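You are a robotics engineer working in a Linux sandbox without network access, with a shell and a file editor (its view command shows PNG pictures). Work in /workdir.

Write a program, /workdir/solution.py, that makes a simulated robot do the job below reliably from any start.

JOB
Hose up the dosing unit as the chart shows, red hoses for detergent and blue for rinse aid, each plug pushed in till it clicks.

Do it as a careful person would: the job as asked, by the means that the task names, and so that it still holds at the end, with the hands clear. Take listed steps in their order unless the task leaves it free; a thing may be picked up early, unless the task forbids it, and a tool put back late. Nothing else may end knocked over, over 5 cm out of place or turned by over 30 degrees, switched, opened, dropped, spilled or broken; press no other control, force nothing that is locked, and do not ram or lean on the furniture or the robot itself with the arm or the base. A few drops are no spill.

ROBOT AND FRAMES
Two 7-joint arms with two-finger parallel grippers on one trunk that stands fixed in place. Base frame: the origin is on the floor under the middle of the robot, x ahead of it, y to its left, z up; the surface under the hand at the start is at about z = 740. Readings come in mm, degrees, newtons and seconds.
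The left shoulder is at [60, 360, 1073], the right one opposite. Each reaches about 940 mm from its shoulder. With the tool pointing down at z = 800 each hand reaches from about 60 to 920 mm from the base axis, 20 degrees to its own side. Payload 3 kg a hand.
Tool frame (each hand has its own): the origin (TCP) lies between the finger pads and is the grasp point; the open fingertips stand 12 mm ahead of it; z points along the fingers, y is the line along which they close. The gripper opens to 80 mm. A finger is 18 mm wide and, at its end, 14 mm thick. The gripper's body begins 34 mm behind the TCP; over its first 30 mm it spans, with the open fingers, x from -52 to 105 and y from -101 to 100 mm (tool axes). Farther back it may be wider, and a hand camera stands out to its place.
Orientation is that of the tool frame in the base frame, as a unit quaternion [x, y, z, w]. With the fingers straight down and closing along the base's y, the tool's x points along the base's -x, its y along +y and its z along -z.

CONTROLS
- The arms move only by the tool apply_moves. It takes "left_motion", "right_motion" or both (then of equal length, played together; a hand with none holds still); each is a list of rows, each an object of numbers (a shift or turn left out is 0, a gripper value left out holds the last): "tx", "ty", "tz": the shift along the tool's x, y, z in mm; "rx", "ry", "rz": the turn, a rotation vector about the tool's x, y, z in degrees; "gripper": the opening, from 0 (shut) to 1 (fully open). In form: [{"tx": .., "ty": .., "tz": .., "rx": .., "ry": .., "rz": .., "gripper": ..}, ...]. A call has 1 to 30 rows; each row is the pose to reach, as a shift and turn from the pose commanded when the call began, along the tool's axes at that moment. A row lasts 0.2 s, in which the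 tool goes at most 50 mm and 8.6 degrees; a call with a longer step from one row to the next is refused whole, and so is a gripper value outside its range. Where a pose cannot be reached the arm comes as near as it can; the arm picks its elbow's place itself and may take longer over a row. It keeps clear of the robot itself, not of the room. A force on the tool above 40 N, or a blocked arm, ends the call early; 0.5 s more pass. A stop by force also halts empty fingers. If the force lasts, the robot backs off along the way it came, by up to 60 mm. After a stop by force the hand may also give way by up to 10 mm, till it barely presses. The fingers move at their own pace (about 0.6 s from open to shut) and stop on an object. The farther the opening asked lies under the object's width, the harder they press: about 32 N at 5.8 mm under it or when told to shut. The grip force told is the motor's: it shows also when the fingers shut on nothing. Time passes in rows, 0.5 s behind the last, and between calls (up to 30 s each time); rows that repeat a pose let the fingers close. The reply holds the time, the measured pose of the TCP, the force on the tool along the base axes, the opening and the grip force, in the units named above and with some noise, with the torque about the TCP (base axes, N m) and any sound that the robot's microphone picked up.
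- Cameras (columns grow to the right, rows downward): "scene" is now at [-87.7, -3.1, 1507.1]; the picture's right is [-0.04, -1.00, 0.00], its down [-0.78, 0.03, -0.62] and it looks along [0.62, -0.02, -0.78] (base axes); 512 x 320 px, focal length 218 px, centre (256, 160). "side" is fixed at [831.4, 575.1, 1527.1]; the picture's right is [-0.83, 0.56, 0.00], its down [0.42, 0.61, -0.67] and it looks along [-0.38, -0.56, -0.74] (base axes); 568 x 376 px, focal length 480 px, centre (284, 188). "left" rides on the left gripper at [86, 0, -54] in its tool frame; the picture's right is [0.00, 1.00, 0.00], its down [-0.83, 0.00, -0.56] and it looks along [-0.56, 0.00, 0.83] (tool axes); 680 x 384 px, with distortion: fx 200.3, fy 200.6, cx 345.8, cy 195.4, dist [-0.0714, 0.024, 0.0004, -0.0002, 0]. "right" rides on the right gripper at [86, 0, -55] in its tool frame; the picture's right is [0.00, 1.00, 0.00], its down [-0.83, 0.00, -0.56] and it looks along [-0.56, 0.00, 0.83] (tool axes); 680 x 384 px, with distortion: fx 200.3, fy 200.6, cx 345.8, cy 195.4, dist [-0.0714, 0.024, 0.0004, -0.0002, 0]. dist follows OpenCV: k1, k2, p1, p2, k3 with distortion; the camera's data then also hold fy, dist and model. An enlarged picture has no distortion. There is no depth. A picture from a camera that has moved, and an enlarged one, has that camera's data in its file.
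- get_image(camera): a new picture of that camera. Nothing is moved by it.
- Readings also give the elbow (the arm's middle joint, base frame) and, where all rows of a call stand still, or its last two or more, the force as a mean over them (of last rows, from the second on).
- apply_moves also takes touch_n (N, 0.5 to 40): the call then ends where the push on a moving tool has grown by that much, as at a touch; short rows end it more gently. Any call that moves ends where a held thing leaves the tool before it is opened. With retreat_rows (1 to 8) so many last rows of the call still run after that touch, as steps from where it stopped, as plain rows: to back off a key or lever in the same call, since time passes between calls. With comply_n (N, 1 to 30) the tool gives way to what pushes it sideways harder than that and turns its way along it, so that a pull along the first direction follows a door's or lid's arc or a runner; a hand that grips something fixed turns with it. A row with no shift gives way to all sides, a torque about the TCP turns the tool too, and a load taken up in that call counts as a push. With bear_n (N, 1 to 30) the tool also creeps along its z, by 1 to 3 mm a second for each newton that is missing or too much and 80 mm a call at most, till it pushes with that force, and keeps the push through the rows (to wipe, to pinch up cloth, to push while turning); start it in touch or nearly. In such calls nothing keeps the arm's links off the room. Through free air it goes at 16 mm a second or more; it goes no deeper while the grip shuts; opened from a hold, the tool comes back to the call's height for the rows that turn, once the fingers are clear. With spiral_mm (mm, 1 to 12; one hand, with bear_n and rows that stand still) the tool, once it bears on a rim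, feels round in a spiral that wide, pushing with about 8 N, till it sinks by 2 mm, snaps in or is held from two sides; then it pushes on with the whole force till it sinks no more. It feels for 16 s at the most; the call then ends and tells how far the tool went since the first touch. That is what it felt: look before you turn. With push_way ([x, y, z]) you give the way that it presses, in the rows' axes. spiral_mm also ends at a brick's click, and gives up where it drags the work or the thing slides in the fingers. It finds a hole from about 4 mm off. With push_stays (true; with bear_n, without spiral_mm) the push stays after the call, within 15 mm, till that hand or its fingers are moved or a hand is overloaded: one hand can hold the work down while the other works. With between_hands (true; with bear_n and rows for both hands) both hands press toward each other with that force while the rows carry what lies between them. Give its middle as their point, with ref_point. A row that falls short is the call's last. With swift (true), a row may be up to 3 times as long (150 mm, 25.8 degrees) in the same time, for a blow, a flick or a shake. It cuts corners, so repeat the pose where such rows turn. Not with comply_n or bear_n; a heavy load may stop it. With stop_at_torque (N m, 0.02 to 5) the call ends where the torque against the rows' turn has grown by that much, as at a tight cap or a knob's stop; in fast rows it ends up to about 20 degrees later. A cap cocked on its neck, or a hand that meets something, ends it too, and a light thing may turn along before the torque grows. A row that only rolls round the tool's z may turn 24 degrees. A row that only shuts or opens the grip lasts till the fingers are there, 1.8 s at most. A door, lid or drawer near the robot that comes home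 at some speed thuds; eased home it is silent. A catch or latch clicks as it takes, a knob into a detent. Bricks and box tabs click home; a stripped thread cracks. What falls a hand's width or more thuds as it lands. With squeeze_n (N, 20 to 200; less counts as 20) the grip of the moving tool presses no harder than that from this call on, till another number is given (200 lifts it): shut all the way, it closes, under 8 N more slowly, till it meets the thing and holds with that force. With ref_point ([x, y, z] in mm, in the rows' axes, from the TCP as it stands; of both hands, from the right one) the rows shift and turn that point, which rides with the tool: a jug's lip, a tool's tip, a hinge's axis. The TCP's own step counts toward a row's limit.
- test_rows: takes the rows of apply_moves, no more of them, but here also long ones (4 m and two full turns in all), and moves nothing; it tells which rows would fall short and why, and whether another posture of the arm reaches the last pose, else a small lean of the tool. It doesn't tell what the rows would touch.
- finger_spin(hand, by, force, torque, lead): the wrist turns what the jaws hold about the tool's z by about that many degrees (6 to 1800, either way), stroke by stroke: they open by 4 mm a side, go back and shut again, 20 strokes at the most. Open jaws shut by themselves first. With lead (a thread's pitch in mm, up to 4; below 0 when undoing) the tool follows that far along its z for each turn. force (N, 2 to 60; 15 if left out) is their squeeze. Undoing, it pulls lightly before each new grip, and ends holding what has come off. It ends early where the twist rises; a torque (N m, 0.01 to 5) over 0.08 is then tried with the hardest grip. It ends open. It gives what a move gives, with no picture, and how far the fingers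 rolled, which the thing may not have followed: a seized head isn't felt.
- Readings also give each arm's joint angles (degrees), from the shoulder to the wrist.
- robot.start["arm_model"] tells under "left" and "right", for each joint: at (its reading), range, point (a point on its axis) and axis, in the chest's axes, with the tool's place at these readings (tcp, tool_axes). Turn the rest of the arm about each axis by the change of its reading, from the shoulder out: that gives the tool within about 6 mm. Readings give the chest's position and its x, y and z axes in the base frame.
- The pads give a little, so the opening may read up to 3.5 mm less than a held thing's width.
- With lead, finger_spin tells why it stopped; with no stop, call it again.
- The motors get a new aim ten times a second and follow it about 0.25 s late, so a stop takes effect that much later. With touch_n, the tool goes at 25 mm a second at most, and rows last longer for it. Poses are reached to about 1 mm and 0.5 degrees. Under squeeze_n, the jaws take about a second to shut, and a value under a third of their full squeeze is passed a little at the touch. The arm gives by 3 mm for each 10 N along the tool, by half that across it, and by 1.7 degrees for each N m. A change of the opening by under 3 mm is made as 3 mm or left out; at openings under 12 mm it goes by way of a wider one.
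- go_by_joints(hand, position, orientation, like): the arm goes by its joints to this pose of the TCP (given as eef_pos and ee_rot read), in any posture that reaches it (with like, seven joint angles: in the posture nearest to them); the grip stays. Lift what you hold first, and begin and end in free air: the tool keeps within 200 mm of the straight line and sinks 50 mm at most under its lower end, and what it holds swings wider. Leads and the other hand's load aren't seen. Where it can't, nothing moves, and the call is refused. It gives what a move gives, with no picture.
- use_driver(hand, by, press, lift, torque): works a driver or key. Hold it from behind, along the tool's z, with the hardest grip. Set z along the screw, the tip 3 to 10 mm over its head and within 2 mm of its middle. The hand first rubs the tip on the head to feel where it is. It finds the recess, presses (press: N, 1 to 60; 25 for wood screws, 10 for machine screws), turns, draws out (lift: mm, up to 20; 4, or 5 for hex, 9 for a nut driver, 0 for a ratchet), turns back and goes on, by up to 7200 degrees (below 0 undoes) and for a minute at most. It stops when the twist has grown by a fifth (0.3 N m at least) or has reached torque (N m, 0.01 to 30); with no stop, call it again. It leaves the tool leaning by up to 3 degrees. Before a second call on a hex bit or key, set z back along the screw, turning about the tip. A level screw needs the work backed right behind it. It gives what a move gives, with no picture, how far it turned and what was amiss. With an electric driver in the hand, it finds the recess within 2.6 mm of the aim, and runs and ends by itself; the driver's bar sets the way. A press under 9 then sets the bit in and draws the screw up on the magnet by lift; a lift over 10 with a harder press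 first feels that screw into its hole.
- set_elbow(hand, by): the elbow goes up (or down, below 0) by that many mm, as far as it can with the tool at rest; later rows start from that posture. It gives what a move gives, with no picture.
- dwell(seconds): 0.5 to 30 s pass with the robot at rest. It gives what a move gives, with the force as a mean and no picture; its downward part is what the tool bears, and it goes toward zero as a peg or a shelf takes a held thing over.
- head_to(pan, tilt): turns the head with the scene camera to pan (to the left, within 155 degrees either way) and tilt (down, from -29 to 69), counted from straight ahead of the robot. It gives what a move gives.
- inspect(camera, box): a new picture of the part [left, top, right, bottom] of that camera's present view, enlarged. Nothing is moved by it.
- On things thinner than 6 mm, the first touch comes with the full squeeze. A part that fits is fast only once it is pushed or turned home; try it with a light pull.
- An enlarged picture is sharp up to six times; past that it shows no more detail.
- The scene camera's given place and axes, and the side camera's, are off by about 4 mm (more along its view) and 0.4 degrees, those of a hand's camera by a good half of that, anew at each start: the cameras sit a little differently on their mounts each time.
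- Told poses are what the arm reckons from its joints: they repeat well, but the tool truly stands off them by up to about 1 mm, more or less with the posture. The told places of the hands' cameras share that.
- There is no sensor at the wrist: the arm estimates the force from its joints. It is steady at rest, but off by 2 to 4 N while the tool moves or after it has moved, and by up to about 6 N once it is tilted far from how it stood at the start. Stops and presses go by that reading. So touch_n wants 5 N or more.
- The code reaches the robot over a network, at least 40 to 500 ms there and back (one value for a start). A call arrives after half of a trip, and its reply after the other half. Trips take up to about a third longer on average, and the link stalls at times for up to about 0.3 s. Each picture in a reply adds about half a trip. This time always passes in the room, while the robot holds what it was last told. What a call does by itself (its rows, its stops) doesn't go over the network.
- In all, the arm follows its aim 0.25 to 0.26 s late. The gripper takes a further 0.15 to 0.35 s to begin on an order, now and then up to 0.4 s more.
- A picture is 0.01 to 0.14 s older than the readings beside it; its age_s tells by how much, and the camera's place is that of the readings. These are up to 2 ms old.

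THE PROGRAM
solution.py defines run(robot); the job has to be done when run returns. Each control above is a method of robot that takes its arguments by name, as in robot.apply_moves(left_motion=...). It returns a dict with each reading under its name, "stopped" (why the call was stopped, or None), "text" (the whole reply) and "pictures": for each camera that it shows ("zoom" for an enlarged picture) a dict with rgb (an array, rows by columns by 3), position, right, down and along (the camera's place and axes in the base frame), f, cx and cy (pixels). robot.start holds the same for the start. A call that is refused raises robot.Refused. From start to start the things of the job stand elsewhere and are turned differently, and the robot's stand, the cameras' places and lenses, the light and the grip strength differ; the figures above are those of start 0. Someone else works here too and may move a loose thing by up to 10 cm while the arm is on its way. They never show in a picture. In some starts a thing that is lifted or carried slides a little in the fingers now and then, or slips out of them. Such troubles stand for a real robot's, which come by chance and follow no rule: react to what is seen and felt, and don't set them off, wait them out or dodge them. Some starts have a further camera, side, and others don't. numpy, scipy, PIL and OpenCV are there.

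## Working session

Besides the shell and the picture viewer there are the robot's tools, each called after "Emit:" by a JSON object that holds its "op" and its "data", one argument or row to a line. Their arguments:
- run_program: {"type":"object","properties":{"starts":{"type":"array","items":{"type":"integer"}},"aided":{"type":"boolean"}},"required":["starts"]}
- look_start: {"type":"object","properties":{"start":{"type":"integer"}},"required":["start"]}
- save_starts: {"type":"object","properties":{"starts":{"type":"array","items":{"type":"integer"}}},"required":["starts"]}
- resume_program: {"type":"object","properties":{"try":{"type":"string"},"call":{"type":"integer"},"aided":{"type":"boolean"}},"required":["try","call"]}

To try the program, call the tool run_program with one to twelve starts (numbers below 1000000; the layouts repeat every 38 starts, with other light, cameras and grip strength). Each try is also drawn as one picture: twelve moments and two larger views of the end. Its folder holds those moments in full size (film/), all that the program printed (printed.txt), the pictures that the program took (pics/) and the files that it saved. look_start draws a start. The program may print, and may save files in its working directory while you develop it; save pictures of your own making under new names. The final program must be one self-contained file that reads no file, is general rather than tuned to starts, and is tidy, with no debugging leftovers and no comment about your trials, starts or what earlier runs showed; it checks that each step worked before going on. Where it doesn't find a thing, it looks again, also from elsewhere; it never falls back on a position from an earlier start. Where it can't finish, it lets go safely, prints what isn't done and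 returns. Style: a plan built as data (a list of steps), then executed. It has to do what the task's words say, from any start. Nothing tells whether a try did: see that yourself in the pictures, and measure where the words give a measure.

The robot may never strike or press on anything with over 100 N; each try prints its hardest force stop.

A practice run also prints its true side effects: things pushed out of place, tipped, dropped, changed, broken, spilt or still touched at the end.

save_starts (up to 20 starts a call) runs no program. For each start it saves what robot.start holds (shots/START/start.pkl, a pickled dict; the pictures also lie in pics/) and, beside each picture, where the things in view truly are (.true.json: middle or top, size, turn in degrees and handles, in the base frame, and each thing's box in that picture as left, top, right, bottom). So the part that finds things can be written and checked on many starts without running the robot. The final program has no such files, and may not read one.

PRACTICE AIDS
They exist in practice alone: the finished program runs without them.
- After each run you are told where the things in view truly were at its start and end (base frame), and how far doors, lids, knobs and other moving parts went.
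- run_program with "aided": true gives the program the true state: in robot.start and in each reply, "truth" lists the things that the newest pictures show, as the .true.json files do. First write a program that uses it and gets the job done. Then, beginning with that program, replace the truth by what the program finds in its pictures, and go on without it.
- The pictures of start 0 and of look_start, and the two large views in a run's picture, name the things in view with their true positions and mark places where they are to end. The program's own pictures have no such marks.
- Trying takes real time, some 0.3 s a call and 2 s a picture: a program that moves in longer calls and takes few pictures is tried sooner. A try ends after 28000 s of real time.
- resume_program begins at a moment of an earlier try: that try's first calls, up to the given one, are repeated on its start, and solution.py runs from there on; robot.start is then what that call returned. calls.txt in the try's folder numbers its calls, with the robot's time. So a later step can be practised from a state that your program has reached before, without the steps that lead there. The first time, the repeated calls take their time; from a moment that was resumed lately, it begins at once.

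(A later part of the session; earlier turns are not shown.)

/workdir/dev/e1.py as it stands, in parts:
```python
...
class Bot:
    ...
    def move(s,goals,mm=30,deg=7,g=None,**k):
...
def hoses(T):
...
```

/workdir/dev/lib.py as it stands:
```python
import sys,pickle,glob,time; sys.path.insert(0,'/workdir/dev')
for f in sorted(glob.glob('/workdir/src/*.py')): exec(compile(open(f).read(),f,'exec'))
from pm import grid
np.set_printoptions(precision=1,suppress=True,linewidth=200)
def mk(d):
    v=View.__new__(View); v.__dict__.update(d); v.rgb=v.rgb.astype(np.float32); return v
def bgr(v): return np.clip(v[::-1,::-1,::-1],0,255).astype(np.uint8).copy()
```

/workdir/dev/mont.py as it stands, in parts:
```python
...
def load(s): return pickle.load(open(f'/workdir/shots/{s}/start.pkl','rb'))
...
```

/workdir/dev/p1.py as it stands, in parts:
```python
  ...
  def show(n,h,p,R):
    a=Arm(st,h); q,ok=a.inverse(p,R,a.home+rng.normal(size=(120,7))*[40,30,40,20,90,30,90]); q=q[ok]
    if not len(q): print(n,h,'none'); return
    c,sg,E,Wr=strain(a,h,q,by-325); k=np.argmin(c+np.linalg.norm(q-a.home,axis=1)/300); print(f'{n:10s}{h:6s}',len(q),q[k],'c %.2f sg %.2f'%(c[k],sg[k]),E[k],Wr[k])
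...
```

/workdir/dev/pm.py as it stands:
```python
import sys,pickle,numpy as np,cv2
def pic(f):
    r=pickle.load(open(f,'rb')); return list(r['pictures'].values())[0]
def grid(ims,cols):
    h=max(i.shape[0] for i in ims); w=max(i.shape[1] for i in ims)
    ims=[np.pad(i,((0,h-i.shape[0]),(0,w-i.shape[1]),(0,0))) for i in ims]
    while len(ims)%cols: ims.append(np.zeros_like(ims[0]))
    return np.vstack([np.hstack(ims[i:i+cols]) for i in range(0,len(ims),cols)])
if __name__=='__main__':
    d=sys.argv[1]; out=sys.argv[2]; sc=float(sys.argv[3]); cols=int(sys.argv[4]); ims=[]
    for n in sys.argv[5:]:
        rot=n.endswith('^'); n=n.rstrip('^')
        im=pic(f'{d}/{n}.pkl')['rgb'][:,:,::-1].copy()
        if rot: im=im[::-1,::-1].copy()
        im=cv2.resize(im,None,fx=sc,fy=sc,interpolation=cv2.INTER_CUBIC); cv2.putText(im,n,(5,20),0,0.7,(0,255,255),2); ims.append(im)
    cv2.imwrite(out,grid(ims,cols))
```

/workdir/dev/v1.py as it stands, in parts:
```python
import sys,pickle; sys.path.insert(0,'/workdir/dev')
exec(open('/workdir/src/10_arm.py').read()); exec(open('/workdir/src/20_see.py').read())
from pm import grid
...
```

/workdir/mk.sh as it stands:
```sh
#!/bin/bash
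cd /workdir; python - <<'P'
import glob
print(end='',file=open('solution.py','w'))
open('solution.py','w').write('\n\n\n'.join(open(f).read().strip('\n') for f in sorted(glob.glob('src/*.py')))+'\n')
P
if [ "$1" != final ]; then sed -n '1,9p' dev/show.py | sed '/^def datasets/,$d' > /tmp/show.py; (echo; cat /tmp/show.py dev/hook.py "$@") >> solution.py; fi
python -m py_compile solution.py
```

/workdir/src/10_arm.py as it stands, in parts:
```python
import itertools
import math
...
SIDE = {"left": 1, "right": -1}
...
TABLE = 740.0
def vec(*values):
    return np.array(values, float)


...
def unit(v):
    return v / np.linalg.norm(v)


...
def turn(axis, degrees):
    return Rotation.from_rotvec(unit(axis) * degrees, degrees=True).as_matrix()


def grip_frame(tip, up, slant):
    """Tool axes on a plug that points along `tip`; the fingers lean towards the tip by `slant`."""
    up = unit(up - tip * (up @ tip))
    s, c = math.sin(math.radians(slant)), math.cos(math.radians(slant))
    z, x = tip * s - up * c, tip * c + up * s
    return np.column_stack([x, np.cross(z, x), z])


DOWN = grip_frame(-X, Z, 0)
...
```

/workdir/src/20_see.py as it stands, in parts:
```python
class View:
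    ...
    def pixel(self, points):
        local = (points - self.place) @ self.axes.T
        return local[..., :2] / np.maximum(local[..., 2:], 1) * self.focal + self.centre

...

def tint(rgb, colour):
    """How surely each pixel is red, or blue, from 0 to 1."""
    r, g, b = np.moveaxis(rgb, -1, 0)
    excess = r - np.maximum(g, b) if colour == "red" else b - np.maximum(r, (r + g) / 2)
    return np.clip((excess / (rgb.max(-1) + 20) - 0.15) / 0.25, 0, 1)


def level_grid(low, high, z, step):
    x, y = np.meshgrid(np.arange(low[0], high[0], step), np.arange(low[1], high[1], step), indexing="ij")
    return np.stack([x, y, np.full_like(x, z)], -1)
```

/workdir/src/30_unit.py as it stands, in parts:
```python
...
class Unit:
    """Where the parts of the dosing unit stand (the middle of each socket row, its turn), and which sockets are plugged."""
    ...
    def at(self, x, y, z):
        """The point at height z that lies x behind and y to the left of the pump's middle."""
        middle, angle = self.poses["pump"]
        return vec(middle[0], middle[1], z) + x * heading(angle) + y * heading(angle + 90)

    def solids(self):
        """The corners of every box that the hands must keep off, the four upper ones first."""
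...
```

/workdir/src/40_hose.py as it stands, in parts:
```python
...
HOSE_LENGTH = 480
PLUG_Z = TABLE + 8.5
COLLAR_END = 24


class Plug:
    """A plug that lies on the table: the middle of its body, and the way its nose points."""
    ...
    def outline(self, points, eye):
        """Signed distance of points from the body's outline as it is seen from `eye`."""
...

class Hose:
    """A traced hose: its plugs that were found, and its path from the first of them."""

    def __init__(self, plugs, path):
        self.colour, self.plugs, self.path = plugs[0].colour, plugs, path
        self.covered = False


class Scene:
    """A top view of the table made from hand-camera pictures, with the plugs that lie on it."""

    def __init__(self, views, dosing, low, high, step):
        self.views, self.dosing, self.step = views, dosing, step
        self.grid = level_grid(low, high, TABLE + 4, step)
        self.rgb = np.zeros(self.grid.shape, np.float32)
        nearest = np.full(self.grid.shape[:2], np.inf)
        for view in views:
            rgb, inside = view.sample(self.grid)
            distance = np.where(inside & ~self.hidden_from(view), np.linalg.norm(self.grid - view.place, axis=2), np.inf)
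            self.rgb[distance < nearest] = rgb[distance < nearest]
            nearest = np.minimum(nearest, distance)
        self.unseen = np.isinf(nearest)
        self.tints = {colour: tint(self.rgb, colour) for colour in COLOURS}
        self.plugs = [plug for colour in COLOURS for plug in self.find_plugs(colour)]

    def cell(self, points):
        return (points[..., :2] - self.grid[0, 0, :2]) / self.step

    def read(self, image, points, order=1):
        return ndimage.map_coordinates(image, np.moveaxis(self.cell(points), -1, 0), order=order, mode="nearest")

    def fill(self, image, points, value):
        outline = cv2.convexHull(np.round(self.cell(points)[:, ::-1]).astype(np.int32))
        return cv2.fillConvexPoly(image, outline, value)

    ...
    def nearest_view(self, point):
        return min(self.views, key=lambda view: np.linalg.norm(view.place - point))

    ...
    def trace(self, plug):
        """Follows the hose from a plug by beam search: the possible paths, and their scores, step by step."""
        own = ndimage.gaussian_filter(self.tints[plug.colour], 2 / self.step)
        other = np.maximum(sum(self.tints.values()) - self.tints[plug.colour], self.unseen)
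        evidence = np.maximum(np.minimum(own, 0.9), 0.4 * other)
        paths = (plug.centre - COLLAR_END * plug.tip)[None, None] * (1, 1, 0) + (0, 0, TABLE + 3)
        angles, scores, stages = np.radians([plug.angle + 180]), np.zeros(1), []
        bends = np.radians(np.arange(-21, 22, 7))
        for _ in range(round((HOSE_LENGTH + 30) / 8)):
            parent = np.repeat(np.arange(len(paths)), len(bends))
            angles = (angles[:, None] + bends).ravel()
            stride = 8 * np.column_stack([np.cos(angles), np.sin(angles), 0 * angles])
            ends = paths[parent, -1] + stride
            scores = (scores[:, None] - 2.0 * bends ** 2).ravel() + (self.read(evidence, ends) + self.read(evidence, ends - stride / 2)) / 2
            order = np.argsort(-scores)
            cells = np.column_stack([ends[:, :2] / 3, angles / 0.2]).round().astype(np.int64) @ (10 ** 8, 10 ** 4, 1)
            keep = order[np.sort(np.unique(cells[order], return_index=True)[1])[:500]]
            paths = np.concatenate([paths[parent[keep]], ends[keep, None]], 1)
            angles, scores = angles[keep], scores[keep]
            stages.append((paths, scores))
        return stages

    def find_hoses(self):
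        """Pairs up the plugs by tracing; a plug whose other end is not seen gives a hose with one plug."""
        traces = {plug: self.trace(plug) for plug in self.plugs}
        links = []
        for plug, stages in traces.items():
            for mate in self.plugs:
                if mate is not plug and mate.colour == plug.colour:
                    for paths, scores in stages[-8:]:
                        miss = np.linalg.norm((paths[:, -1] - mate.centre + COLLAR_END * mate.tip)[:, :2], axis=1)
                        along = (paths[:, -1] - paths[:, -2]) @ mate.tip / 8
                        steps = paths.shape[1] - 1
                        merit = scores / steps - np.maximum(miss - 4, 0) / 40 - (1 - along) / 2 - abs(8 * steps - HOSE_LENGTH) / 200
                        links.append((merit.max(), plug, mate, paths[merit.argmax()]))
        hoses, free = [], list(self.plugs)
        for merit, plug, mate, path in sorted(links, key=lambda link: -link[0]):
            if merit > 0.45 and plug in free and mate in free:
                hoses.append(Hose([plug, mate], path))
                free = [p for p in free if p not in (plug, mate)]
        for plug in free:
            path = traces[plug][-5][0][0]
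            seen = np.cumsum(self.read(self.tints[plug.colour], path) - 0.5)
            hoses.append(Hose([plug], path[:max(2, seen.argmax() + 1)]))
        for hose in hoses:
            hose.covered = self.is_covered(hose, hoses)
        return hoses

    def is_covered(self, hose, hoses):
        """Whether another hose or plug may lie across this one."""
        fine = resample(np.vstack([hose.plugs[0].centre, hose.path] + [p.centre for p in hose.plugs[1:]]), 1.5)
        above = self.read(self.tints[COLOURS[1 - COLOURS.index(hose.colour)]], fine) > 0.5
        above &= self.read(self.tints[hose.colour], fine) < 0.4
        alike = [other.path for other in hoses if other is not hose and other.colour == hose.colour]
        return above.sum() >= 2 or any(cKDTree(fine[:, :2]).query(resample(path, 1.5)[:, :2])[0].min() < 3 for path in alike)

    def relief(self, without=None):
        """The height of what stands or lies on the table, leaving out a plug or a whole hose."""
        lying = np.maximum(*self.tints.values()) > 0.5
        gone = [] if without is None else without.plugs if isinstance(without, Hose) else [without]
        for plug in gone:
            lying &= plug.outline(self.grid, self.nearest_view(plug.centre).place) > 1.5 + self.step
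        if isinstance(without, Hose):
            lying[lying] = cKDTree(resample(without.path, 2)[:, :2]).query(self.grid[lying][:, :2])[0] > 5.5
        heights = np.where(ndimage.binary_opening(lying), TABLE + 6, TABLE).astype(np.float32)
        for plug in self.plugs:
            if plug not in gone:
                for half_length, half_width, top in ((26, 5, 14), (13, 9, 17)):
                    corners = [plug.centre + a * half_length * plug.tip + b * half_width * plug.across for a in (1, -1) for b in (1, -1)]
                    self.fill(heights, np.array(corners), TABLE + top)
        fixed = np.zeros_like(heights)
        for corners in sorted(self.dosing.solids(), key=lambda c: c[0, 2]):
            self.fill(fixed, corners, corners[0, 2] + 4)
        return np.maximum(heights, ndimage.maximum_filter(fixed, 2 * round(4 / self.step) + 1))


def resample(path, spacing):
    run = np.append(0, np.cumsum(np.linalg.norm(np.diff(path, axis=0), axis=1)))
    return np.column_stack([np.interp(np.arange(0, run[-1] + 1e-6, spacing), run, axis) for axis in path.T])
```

View /workdir/view/a.png

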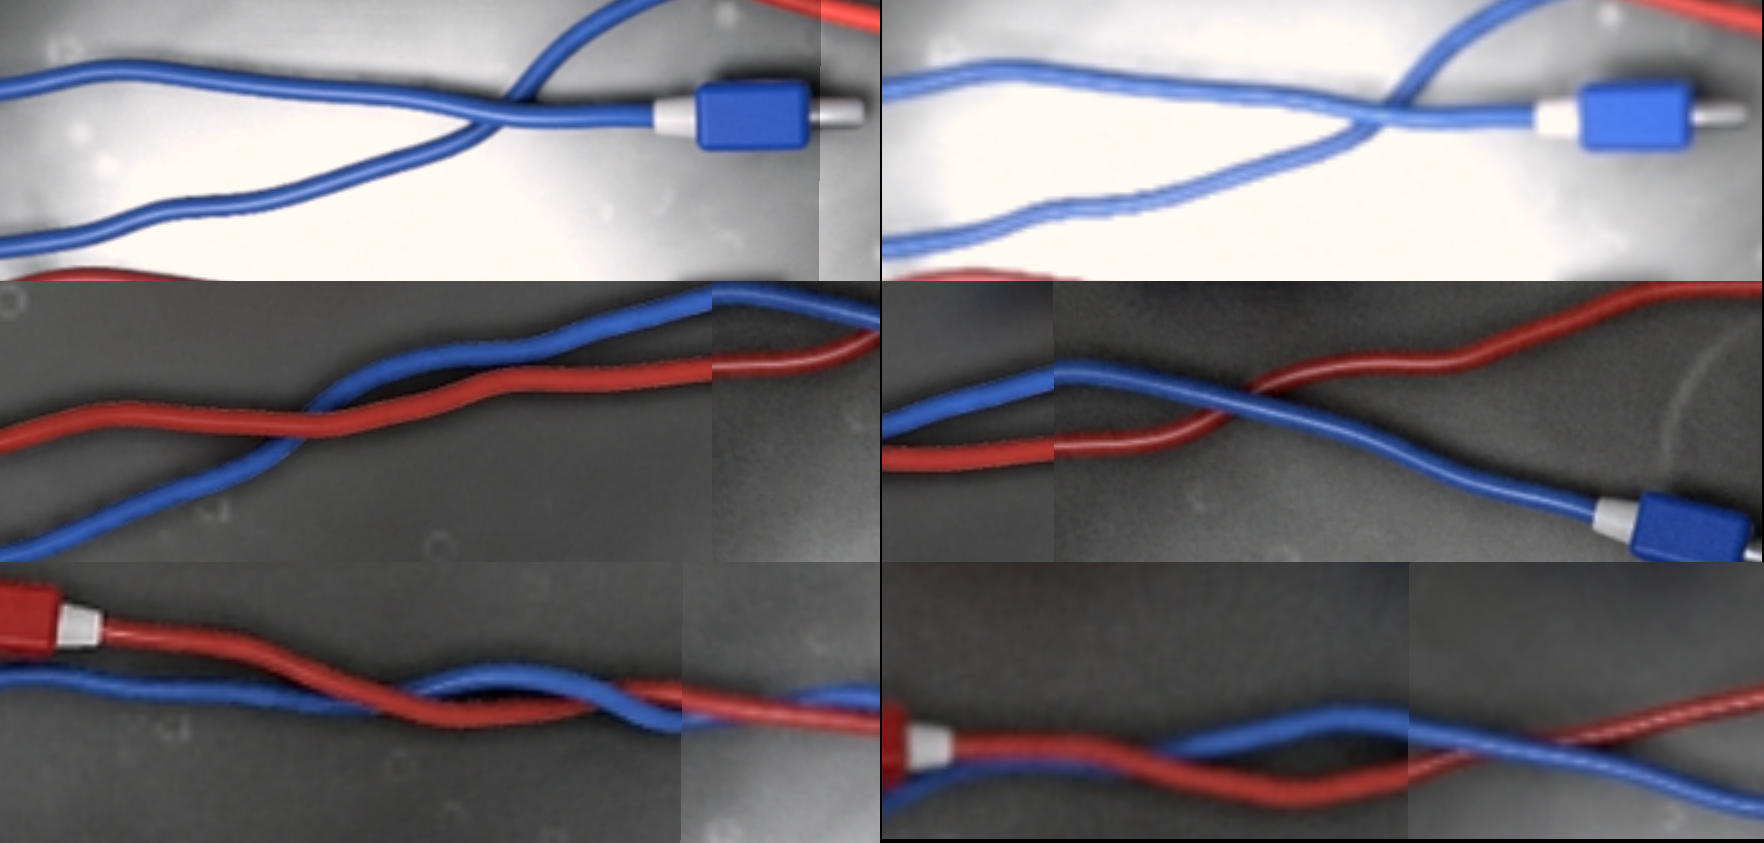

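```bash
cd /workdir && sed -n '/#22 /,/#31 /p' runs/013_start3/log.txt | cut -c1-130; python - <<'E'
s=open('src/20_see.py').read()
a=s.index("def tint("); b=s.index("def level_grid")
s=s[:a]+'''def excess(rgb, colour):
    """By how much red, or blue, outweighs the other colours in each pixel."""
    r, g, b = np.moveaxis(rgb, -1, 0)
    return r - np.maximum(g, b) if colour == "red" else b - np.maximum(r, (r + g) / 2)


def tint(rgb, colour):
    """How surely each pixel is red, or blue, from 0 to 1."""
    return np.clip((excess(rgb, colour) / (rgb.max(-1) + 20) - 0.15) / 0.25, 0, 1)


'''+s[b:]
open('src/20_see.py','w').write(s)

s=open('src/40_hose.py').read()
a=s.index("class Hose:"); b=s.index("class Scene:")
s=s[:a]+'''class Hose:
    """A traced hose: its plugs that were found, and its line from the first of them, in even strides."""

    def __init__(self, plugs, path):
        self.colour, self.plugs = plugs[0].colour, plugs
        points = np.vstack([plugs[0].centre, path] + [plug.centre for plug in plugs[1:]])
        self.line = resample(points * (1, 1, 0) + (0, 0, HOSE_Z), STRIDE)
        noses = [(plug.centre + NOSE_END * plug.tip) * (1, 1, 0) + (0, 0, HOSE_Z) for plug in plugs]
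        self.whole = np.vstack([noses[0], self.line] + noses[1:])

    def ends(self):
        return zip(self.plugs, (self.line, self.line[::-1]))


'''+s[b:]
s=s.replace("PLUG_Z = TABLE + 8.5\nCOLLAR_END = 24\n","PLUG_Z, HOSE_Z = TABLE + 8.5, TABLE + 3\nCOLLAR_END, NOSE_END = 24, 26\nSTRIDE = 8\n")
s=s.replace("(0, 0, TABLE + 3)","(0, 0, HOSE_Z)").replace("+ 30) / 8)","+ 30) / STRIDE)").replace("stride = 8 *","stride = STRIDE *").replace("mate.tip / 8","mate.tip / STRIDE").replace("abs(8 * steps","abs(STRIDE * steps")
a=s.index("        for hose in hoses:\n            hose.covered"); b=s.index("    def relief(")
s=s[:a]+'''        return hoses

    def dimming(self, hose, point):
        """How much of its colour a hose loses about a point, as it does where it passes under another."""
        line = resample(hose.whole, 1)
        across = np.cross(Z, np.gradient(line, axis=0))
        strength = ndimage.gaussian_filter(excess(self.rgb, hose.colour), 0.5 / self.step)
        strength = np.max([self.read(strength, line + k * across) for k in (-1.5, 0, 1.5)], 0)
        distance = np.linalg.norm((line - point)[:, :2], axis=1)
        bare = np.any([abs(np.linalg.norm((line - plug.centre)[:, :2], axis=1) - 19) < 9 for plug in hose.plugs], 0)
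        loss = np.where(bare, 0.35, 1 - strength / max(np.median(strength[~bare & (distance < 40)]), 1))
        return loss[distance < 14].max()

'''+s[b:]
a=s.index("    def relief("); b=s.index("def resample")
s=s[:a]+'''    def relief(self, without):
        """The height of the hoses and plugs on the table, leaving out a plug or a whole hose."""
        lying = np.maximum(*self.tints.values()) > 0.5
        gone = without.plugs if isinstance(without, Hose) else [without]
        for plug in gone:
            lying[lying] = plug.outline(self.grid[lying], self.nearest_view(plug.centre).place) > 1.5 + self.step
        if isinstance(without, Hose):
            lying[lying] = cKDTree(resample(without.line, 2)[:, :2]).query(self.grid[lying][:, :2])[0] > 5.5
        heights = np.where(ndimage.binary_opening(lying), TABLE + 6, TABLE).astype(np.float32)
        for plug in self.plugs:
            if plug not in gone:
                for half_length, half_width, top in ((NOSE_END, 5, 14), (13, 9, 17)):
                    corners = [plug.centre + a * half_length * plug.tip + b * half_width * plug.across for a in (1, -1) for b in (1, -1)]
                    self.fill(heights, np.array(corners), TABLE + top)
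        return np.maximum(heights, self.fixed)


def meetings(one, other):
    """The points at which two hoses cross or lie on each other."""
    line = resample(one.whole, 1)
    distance = cKDTree(resample(other.whole, 1)[:, :2]).query(line[:, :2])[0]
    stretches, count = ndimage.label(distance < 2.5)
    return [line[index] for index, in ndimage.minimum_position(distance, stretches, range(1, count + 1))] if count else []


'''+s[b:]
s=s.replace('''        self.tints = {colour''','''        self.fixed = np.full(self.unseen.shape, TABLE, np.float32)
        for corners in sorted(dosing.solids(), key=lambda corners: corners[0, 2]):
            self.fill(self.fixed, corners, corners[0, 2] + 4)
        self.fixed = ndimage.maximum_filter(self.fixed, 2 * round(4 / step) + 1)
        self.tints = {colour''')
open('src/40_hose.py','w').write(s)
E
cat > src/45_grasp.py <<'E'
# The mounting grasp: the fingers lean along the plug, so that the hand stays in front of the unit when the nose
# points down. The TCP lies behind the plug's middle and above its axis.
SLANT, BEHIND, ABOVE = 43, 10, 8
PLUG_WIDTH, HOSE_WIDTH = 17, 6


@functools.cache
def box_points(low, high, spacing):
    points = np.stack(np.meshgrid(*[np.linspace(a, b, math.ceil((b - a) / spacing) + 1) for a, b in zip(low, high)]), -1).reshape(-1, 3)
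    return points[((points == low) | (points == high)).any(1)]


@functools.cache
def hand_points(opening):
    """Points on the fingers, knuckles, palm, camera and wrist, in tool axes."""
    half = opening / 2
    return np.vstack([box_points((-9, -half - 14, -10), (9, half + 14, 12), 2), box_points((-11, -half - 35, -37), (11, half + 35, -22), 6)]
                     + [box_points(*box, 9) for box in (((-20, -95, -46), (20, 95, -37)), ((-25, -101, -104), (25, 101, -46)),
                                                        ((-52, -14, -82), (-28, 14, -41)), ((72, -14, -82), (108, 14, -45)),
                                                        ((-55, -55, -210), (55, 55, -104)))])


class Touchdown:
    """A pose of a hand on the table, at a hose or plug of some colour and width that lies at `target`."""

    def fits(self, scene, relief):
        """Whether the hand can come down without touching anything else."""
        points = hand_points(self.opening) @ self.rot.T + self.place
        return (points[:, 2] > scene.read(relief, points, order=0)).all()


class Grasp(Touchdown):
    """A way to take a plug or a hose; `tip` points to the hose's end, and its plug lies `beyond` the target."""

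    leeway = 2

    def __init__(self, colour, target, tip, width, slant=0, roll=0, facing=1, behind=0, rise=0, beyond=0):
        self.colour, self.width, self.beyond, self.style = colour, width, beyond, (slant, roll, facing, behind, rise, beyond)
        self.target, self.tip, self.opening = target, tip, width + 12
        self.rot = turn(tip, roll) @ grip_frame(facing * tip, Z, facing * slant)
        lowest = 12 * self.rot[2, 2] - 9 * abs(self.rot[2, 0]) - (self.opening / 2 + 14) * abs(self.rot[2, 1])
        height = TABLE + rise + (1.5 if width == PLUG_WIDTH else 0.7) - lowest
        self.place = target - behind * tip + (height - target[2]) * (turn(tip, roll) @ Z) / math.cos(math.radians(roll))

    def moved(self, target, tip):
        return Grasp(self.colour, vec(target[0], target[1], self.target[2]), tip, self.width, *self.style)


class Rake(Touchdown):
    """A way to set the shut fingers down behind a hose that lies too close to the unit to be taken."""

    width, opening, leeway = HOSE_WIDTH, 0, 6

    def __init__(self, colour, target, tip, lean):
        self.colour, self.target, self.tip, self.lean = colour, target, tip, lean
        self.rot = turn(Y, -lean) @ DOWN
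        self.place = vec(target[0] + 4, target[1], TABLE + 1) - self.rot @ vec(9, 0, 12)

    def moved(self, target, tip):
        return Rake(self.colour, target, tip, self.lean)


def mounting_grasp(plug):
    return Grasp(plug.colour, plug.centre, plug.tip, PLUG_WIDTH, SLANT, behind=BEHIND)


def carrying_grasps(plug, line):
    """The ways to take a hose at or near one of its plugs, as (cost, grasp), the surest first."""
    ways = []
    for slant, roll, facing, rise in itertools.product((0, 20, -20, 40), (0, 12, -12), (1, -1), (0, 6)):
        grasp = Grasp(plug.colour, plug.centre, plug.tip, PLUG_WIDTH, slant, roll, facing, rise=rise)
        if grasp.place[2] < PLUG_Z + 15:
            ways.append((abs(slant) / 400 + abs(roll) / 80 + (facing < 0) / 10 + rise / 30, grasp))
    for i, slant, facing in itertools.product(range(6, min(len(line) - 2, 33)), (0, 20, -20), (1, -1)):
        grasp = Grasp(plug.colour, line[i], unit(line[i - 2] - line[i + 2]), HOSE_WIDTH, slant, 0, facing, beyond=STRIDE * i)
        ways.append((0.5 + max(0, i - 8) + i / 50 + abs(slant) / 400 + (facing < 0) / 10, grasp))
    return sorted(ways, key=lambda way: way[0])
E
cat > src/47_table.py <<'E'
SPAN = HOSE_LENGTH + 45
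# Where each hand may lay its end of a hose that it lets down from hanging, to the left of the pump.
LANE_ENDS = {"left": (340, 360, 320), "right": (-290, -260, -320, -350)}

Crossing = collections.namedtuple("Crossing", "top under point")
Move = collections.namedtuple("Move", "cost hose hand grasp end pivot")


def crowding(plug, hoses):
    """How much these hoses are in the way of the fingers at a plug, from 0 to 1."""
    offset = np.vstack([hose.whole for hose in hoses] + [plug.centre + 99 * X]) - plug.centre
    distance = np.hypot(np.maximum(abs(offset @ plug.tip + BEHIND) - 17, 0), offset @ plug.across).min()
    return np.clip((42 - distance) / 12, 0, 1) + max(0, 70 - distance) / 400


def is_straight(hose):
    """Whether a hose lies stretched across the table, so that there is room for a hand at each end."""
    if len(hose.plugs) < 2:
        return False
    left, right = sorted(hose.plugs, key=lambda plug: -plug.centre[1])
    return left.centre[1] - right.centre[1] > 480 and min(left.tip[1], -right.tip[1]) > 0.75


class Table:
    """The loose hoses and how they cross, and the moves that would bring one of them closer to being mounted."""

    def __init__(self, scene, hoses, crossings, shoulders):
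        self.scene, self.hoses, self.crossings, self.shoulders = scene, hoses, crossings, shoulders
        self.at, self.roomy = scene.dosing.at, {}

    def stretch(self, hand, grasp):
        """How far the wrist stays from the shoulder at a grasp and just above it; the arm cannot fold much."""
        return np.linalg.norm(grasp.place + 50 * Z - 210 * grasp.rot[:, 2] - self.shoulders[hand])

    def has_room(self, plug):
        """Whether the unit and the arm allow the mounting grasp on a plug."""
        if plug not in self.roomy:
            grasp = mounting_grasp(plug)
            self.roomy[plug] = grasp.fits(self.scene, self.scene.fixed) and self.stretch("left" if plug.tip[1] > 0 else "right", grasp) > 315
        return self.roomy[plug]

    def is_ready(self, hose):
        return (is_straight(hose) and all(crossing.under is not hose for crossing in self.crossings)
                and all(self.has_room(plug) and mounting_grasp(plug).fits(self.scene, self.scene.relief(plug)) for plug in hose.plugs))

    def disorder(self, hoses, crossings):
        """What stands between these hoses and their mounting; the hose that is closest to it counts most."""
        faults = []
        for hose in hoses:
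            others = [other for other in hoses if other is not hose]
            faults.append(2 * sum(crossing.under is hose for crossing in crossings) + 3 * (2 - len(hose.plugs)) + (not is_straight(hose))
                          + sum(crowding(plug, others) + (not self.has_room(plug)) for plug in hose.plugs))
        return min(faults) + 0.3 * sum(faults)

    def outcome(self, hose, plug, line, spot, pivot, far=None):
        """The disorder once a hose runs straight from `spot` to line[pivot], or with no pivot to `far`."""
        anchor = far if pivot is None else line[pivot]
        way = unit((spot - anchor) * (1, 1, 0))
        angle = math.degrees(math.atan2(way[1], way[0]))
        plugs = [Plug(hose.colour, spot[0], spot[1], angle)]
        plugs += [Plug(hose.colour, far[0], far[1], angle + 180)] if pivot is None else [p for p in hose.plugs if p is not plug]
        laid = Hose(plugs, anchor[None] if pivot is None else line[pivot:])
        crossings = []
        for top, under, point in self.crossings:
            if top is not hose or (pivot is not None and np.linalg.norm(line - point, axis=1).argmin() > pivot):
                crossings.append(Crossing(top, laid if under is hose else under, point))
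        others, nearness = [other for other in self.hoses if other is not hose], 0
        for other in others:
            along, across = (other.whole - anchor) @ way, (other.whole - anchor) @ np.cross(Z, way)
            beside = (along > 0) & (along < (spot - anchor) @ way + NOSE_END)
            crossings += [Crossing(laid, other, point) for point in other.whole[1:][beside[1:] & (across[1:] * across[:-1] < 0)]]
            nearness += (beside & (abs(across) < 18)).sum() / 100
        return self.disorder(others + [laid], crossings) + nearness

    def shifts(self, hose, plug, line):
        """Places to which an end can be swung, as (disorder, spot, pivot); it lifts as far as nothing lies on it."""
        free = min([len(line) - 6] + [np.linalg.norm(line - point, axis=1).argmin() for _, under, point in self.crossings if under is hose]) - 3
        for pivot in {min(free, most) for most in (60, 40, 25) if free >= 10}:
            length = STRIDE * pivot
            for x in range(-275, -124, 15):
                ahead = self.at(x, 0, 0)[0] - line[pivot, 0]
                if abs(ahead) < 0.65 * length:
                    spot = line[pivot] + vec(ahead, math.copysign(math.sqrt(length ** 2 - ahead ** 2), line[0, 1] - line[pivot, 1]), 0)
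                    if np.linalg.norm(spot - line[0]) > 20 and -430 < (spot - self.at(0, 0, 0))[1] < 400:
                        yield self.outcome(hose, plug, line, spot, pivot) + max(0, -240 - x) / 150, spot, line[pivot]

    def lanes(self, hand, hose):
        """Lanes along which a hand can let a hanging hose down, as (disorder, spot, far end)."""
        for y, near, far in itertools.product(LANE_ENDS[hand], range(-250, -169, 20), (-200, -185, -215, -230)):
            spot, tail = self.at(near, y, HOSE_Z), self.at(far, y - SIDE[hand] * SPAN, HOSE_Z)
            bias = abs(near + 195) / 400 + abs(far + 200) / 150 + abs(y - LANE_ENDS[hand][0]) / 1000
            yield self.outcome(hose, None, None, spot, None, tail) + bias, spot, tail

    def placing(self, hand, grasp, spot, anchor, relief):
        """The grasp as it is once its end of the hose lies at `spot`; None where the hand cannot put it so."""
        way = unit((spot - anchor) * (1, 1, 0))
        end = grasp.moved(spot - grasp.beyond * way, way)
        return end if end.fits(self.scene, np.where(relief < TABLE + 7, TABLE, relief)) and self.stretch(hand, end) > 330 else None

    def moves(self):
        """For each end that can be taken its best swing and its best lane, and the ways to rake each hose."""
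        now = self.disorder(self.hoses, self.crossings)
        for hose in self.hoses:
            relief, covered = self.scene.relief(hose), any(crossing.under is hose for crossing in self.crossings)
            for plug, line in hose.ends():
                hand = "left" if 1.5 * line[0, 1] - 0.5 * line[len(line) // 2, 1] > self.at(0, 0, 0)[1] else "right"
                grasps = list(itertools.islice((way for way in carrying_grasps(plug, line)
                                                if self.stretch(hand, way[1]) > 330 and way[1].fits(self.scene, relief)), 6))
                for hanging in (False, True)[:bool(grasps) * (1 if covered else 2)]:
                    places = sorted(self.lanes(hand, hose) if hanging else self.shifts(hose, plug, line), key=lambda place: place[0])[:25]
                    choices = [(value + cost + 0.5 * hanging, grasp, spot, anchor) for value, spot, anchor in places for cost, grasp in grasps
                               if np.linalg.norm(anchor - grasp.target) > 60]
                    for cost, grasp, spot, anchor in sorted(choices, key=lambda choice: choice[0]):
                        if end := self.placing(hand, grasp, spot, anchor, relief):
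                            yield Move(cost, hose, hand, grasp, end, None if hanging else anchor)
                            break
            for i, lean in itertools.product(range(5, len(hose.line) - 5, 2), (15, 25)):
                rake = Rake(hose.colour, hose.line[i], unit(hose.line[i - 2] - hose.line[i + 2]), lean)
                if abs(rake.tip[1]) > 0.8 and rake.target[0] > self.at(-130, 0, 0)[0] and rake.fits(self.scene, relief):
                    hand = "right" if rake.target[1] > self.at(0, 0, 0)[1] else "left"
                    yield Move(now + 0.3 + abs(min(i, len(hose.line) - i) - 7) / 50 + lean / 250 + (rake.target[1] > self.at(0, 0, 0)[1]) / 5, hose, hand, rake, None, None)
E
sed -i 's/^import itertools$/import collections\nimport functools\nimport itertools/' src/10_arm.py
cat > dev/show.py <<'E'
def draw(sc,hoses,label='',crossings=(),move=None):
    im=np.clip(sc.rgb[:,:,::-1],0,255).astype(np.uint8).copy(); k=sc.step/1.1; im=cv2.resize(im,None,fx=k,fy=k)
    P=lambda p: tuple(np.round((sc.cell(p)[::-1]+.5)*k-.5).astype(int).tolist())
    cols=[(0,255,255),(0,255,0),(255,255,0),(255,0,255),(255,255,255)]*3
    for h,col in zip(hoses,cols):
        for p in h.line[::2]: cv2.circle(im,P(p),1,col,-1)
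        for p in h.plugs: cv2.line(im,P(p.centre),P(p.centre+30*p.tip),col,2)
    for c in crossings: cv2.circle(im,P(c.point),9,cols[hoses.index(c.top)],2)
    if move is not None:
        cv2.drawMarker(im,P(move.grasp.target),(0,165,255),1,22,2)
        if move.end: cv2.arrowedLine(im,P(move.end.target-525*move.end.tip if move.pivot is None else move.pivot),P(move.end.target),(0,165,255),2,tipLength=.03)
    im=im[::-1,::-1].copy(); cv2.putText(im,label,(5,25),0,0.8,(0,255,255),2); return im
E
sed -i "s#sed -n '1,9p' dev/show.py | sed '/^def datasets/,\$d' > /tmp/show.py; ##; s#/tmp/show.py#dev/show.py#" mk.sh; cat mk.sh | tail -2
cat > dev/v4.py <<'E'
exec(open('dev/lib.py').read()); exec(open('dev/show.py').read())
SH={'left':vec(60,360,1073),'right':vec(60,-360,1073)}; ims={}
for s,vs,po in pickle.load(open('dev/D.pkl','rb')):
    if str(s) not in sys.argv[1:]: continue
    vs=[mk(v) for v in vs]; u=Unit(po); sc=Scene(vs,u,u.at(-345,-600,0),u.at(20,450,0),1.5); H=sc.find_hoses(); t=time.time(); C=[]; info=[]
    for a,b in itertools.combinations(H,2):
        for p in meetings(a,b):
            f=Scene(vs,u,p-45,p+45,0.6); da,db=f.dimming(a,p),f.dimming(b,p); C.append(Crossing(*((a,b) if da<db else (b,a)),p)); info.append('%.2f/%.2f'%(da,db))
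    while True:
        T=Table(sc,H,C,SH); r=[h for h in H if T.is_ready(h)]
        if not r: break
        H=[h for h in H if h is not r[0]]; C=[c for c in C if c.top is not r[0]]
        for v in vs: pass
        m=cKDTree(resample(r[0].whole,2)[:,:2]).query(sc.grid.reshape(-1,3)[:,:2])[0].reshape(sc.unseen.shape)<5
        for p in r[0].plugs: m|=np.linalg.norm(sc.grid-p.centre,axis=2)<22; sc.plugs.remove(p)
        for k in sc.tints: sc.tints[k][m]=0
        sc.rgb[m]=90
    M=sorted(T.moves(),key=lambda m:m.cost)
    print(s,len(H),info,'now %.1f'%T.disorder(H,C),['%.1f%s'%(m.cost,'R' if m.end is None else 'H' if m.pivot is None else 'S') for m in M[:5]],M and (M[0].hand,getattr(M[0].grasp,'style','')),'%.1fs'%(time.time()-t))
    ims[s]=cv2.resize(draw(sc,H,str(s),C,M[0] if M else None),None,fx=.66,fy=.66,interpolation=cv2.INTER_AREA)
cv2.imwrite('view/a.png',grid(list(ims.values()),3))
E
python dev/v4.py 0 1 2 3 4 5 6 10 11 13 15 16 17 18 20 21 22 23 25 26 27
```

```text
if [ "$1" != final ]; then (echo; cat dev/show.py dev/hook.py "$@") >> solution.py; fi
python -m py_compile solution.py
0 2 ['0.03/2.24', '2.03/0.04', '0.03/1.98', '2.09/0.05'] now 8.7 ['8.7S', '9.0S', '9.1R', '9.1R', '9.1R'] ('right', (0, 0, 1, 0, 0, 0)) 0.3s
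1 4 ['0.04/2.14', '2.68/0.35', '0.02/2.20', '0.03/3.12'] now 8.2 ['4.6S', '7.2H', '7.7S', '8.0S', '8.3S'] ('right', (0, 0, 1, 0, 6, 0)) 0.4s
2 4 ['2.13/0.09', '0.35/2.92'] now 5.2 ['2.6S', '3.8S', '4.0S', '4.1S', '4.1H'] ('left', (0, 12, 1, 0, 0, 0)) 0.5s
3 3 [] now 2.9 ['1.5H', '2.2H', '2.6S', '2.9S', '3.3R'] ('right', (0, 0, 1, 0, 0, 0)) 0.5s
4 3 ['0.02/2.58', '0.04/2.20'] now 3.0 ['1.2S', '2.4S', '2.4H', '2.6S', '3.0S'] ('right', (0, 0, 1, 0, 0, 0)) 0.5s
5 4 ['2.16/0.13'] now 5.4 ['2.1S', '2.7H', '3.2H', '3.6S', '3.8S'] ('left', (40, 0, 1, 0, 6, 0)) 0.6s
6 2 ['0.05/2.40'] now 4.3 ['1.1H', '4.3S', '4.7R', '4.7R', '4.7R'] ('right', (0, 0, 1, 0, 0, 0)) 0.4s
10 4 ['0.01/2.26'] now 5.5 ['3.0H', '3.6H', '4.0S', '4.1S', '4.3H'] ('right', (20, 0, 1, 0, 0, 0)) 0.7s
11 3 [] now 3.0 ['1.7H', '2.3H', '2.5S', '3.0S', '3.3R'] ('right', (0, 0, 1, 0, 0, 0)) 0.5s
13 3 ['0.06/95.64', '0.05/2.41'] now 3.5 ['1.6H', '2.9S', '3.1H', '3.5S', '3.6S'] ('right', (20, 0, 1, 0, 0, 0)) 0.5s
15 4 [] now 3.1 ['1.5S', '1.8S', '2.1H', '2.6H', '2.7S'] ('right', (0, -12, 1, 0, 0, 0)) 0.8s
16 3 ['2.26/0.04', '0.07/3.01'] now 4.2 ['3.5H', '3.8S', '3.9S', '4.3S', '4.6R'] ('left', (40, 0, 1, 0, 0, 0)) 0.4s
17 2 ['0.03/2.23'] now 5.6 ['1.2H', '4.0S', '5.5S', '6.0R', '6.0R'] ('right', (0, 0, 1, 0, 0, 0)) 0.4s
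18 2 [] now 3.2 ['1.2H', '1.9S', '2.1S', '2.8H', '3.6R'] ('right', (0, 0, 1, 0, 0, 0)) 0.5s
20 4 ['0.04/2.08', '0.05/2.07'] now 5.2 ['3.1S', '4.4S', '5.1H', '5.2S', '5.3S'] ('right', (20, 0, 1, 0, 0, 0)) 0.6s
21 2 [] now 3.5 ['1.2H', '1.2H', '2.2S', '3.6S', '3.9R'] ('right', (0, 0, 1, 0, 0, 0)) 0.4s
22 3 [] now 3.0 ['1.7H', '1.9S', '2.2H', '2.4H', '2.5S'] ('right', (0, 0, 1, 0, 0, 0)) 0.5s
23 4 ['0.03/2.06', '0.12/1.97'] now 5.1 ['2.6H', '3.5S', '4.2H', '4.4H', '4.9S'] ('right', (40, 12, 1, 0, 0, 0)) 0.6s
25 4 ['0.03/2.17', '2.19/0.05'] now 4.4 ['2.9S', '3.8S', '4.2H', '4.5S', '4.5S'] ('left', (20, 0, 1, 0, 0, 0)) 0.6s
26 4 ['0.08/2.02'] now 3.0 ['1.7S', '2.3H', '2.8H', '3.0S', '3.0H'] ('left', (20, -12, 1, 0, 0, 0)) 0.7s
27 2 ['0.06/2.13', '0.06/0.14'] now 1.9 ['0.9H', '1.9S', '2.0S', '2.0S', '2.3R'] ('right', (0, 0, 1, 0, 0, 0)) 0.4s
```

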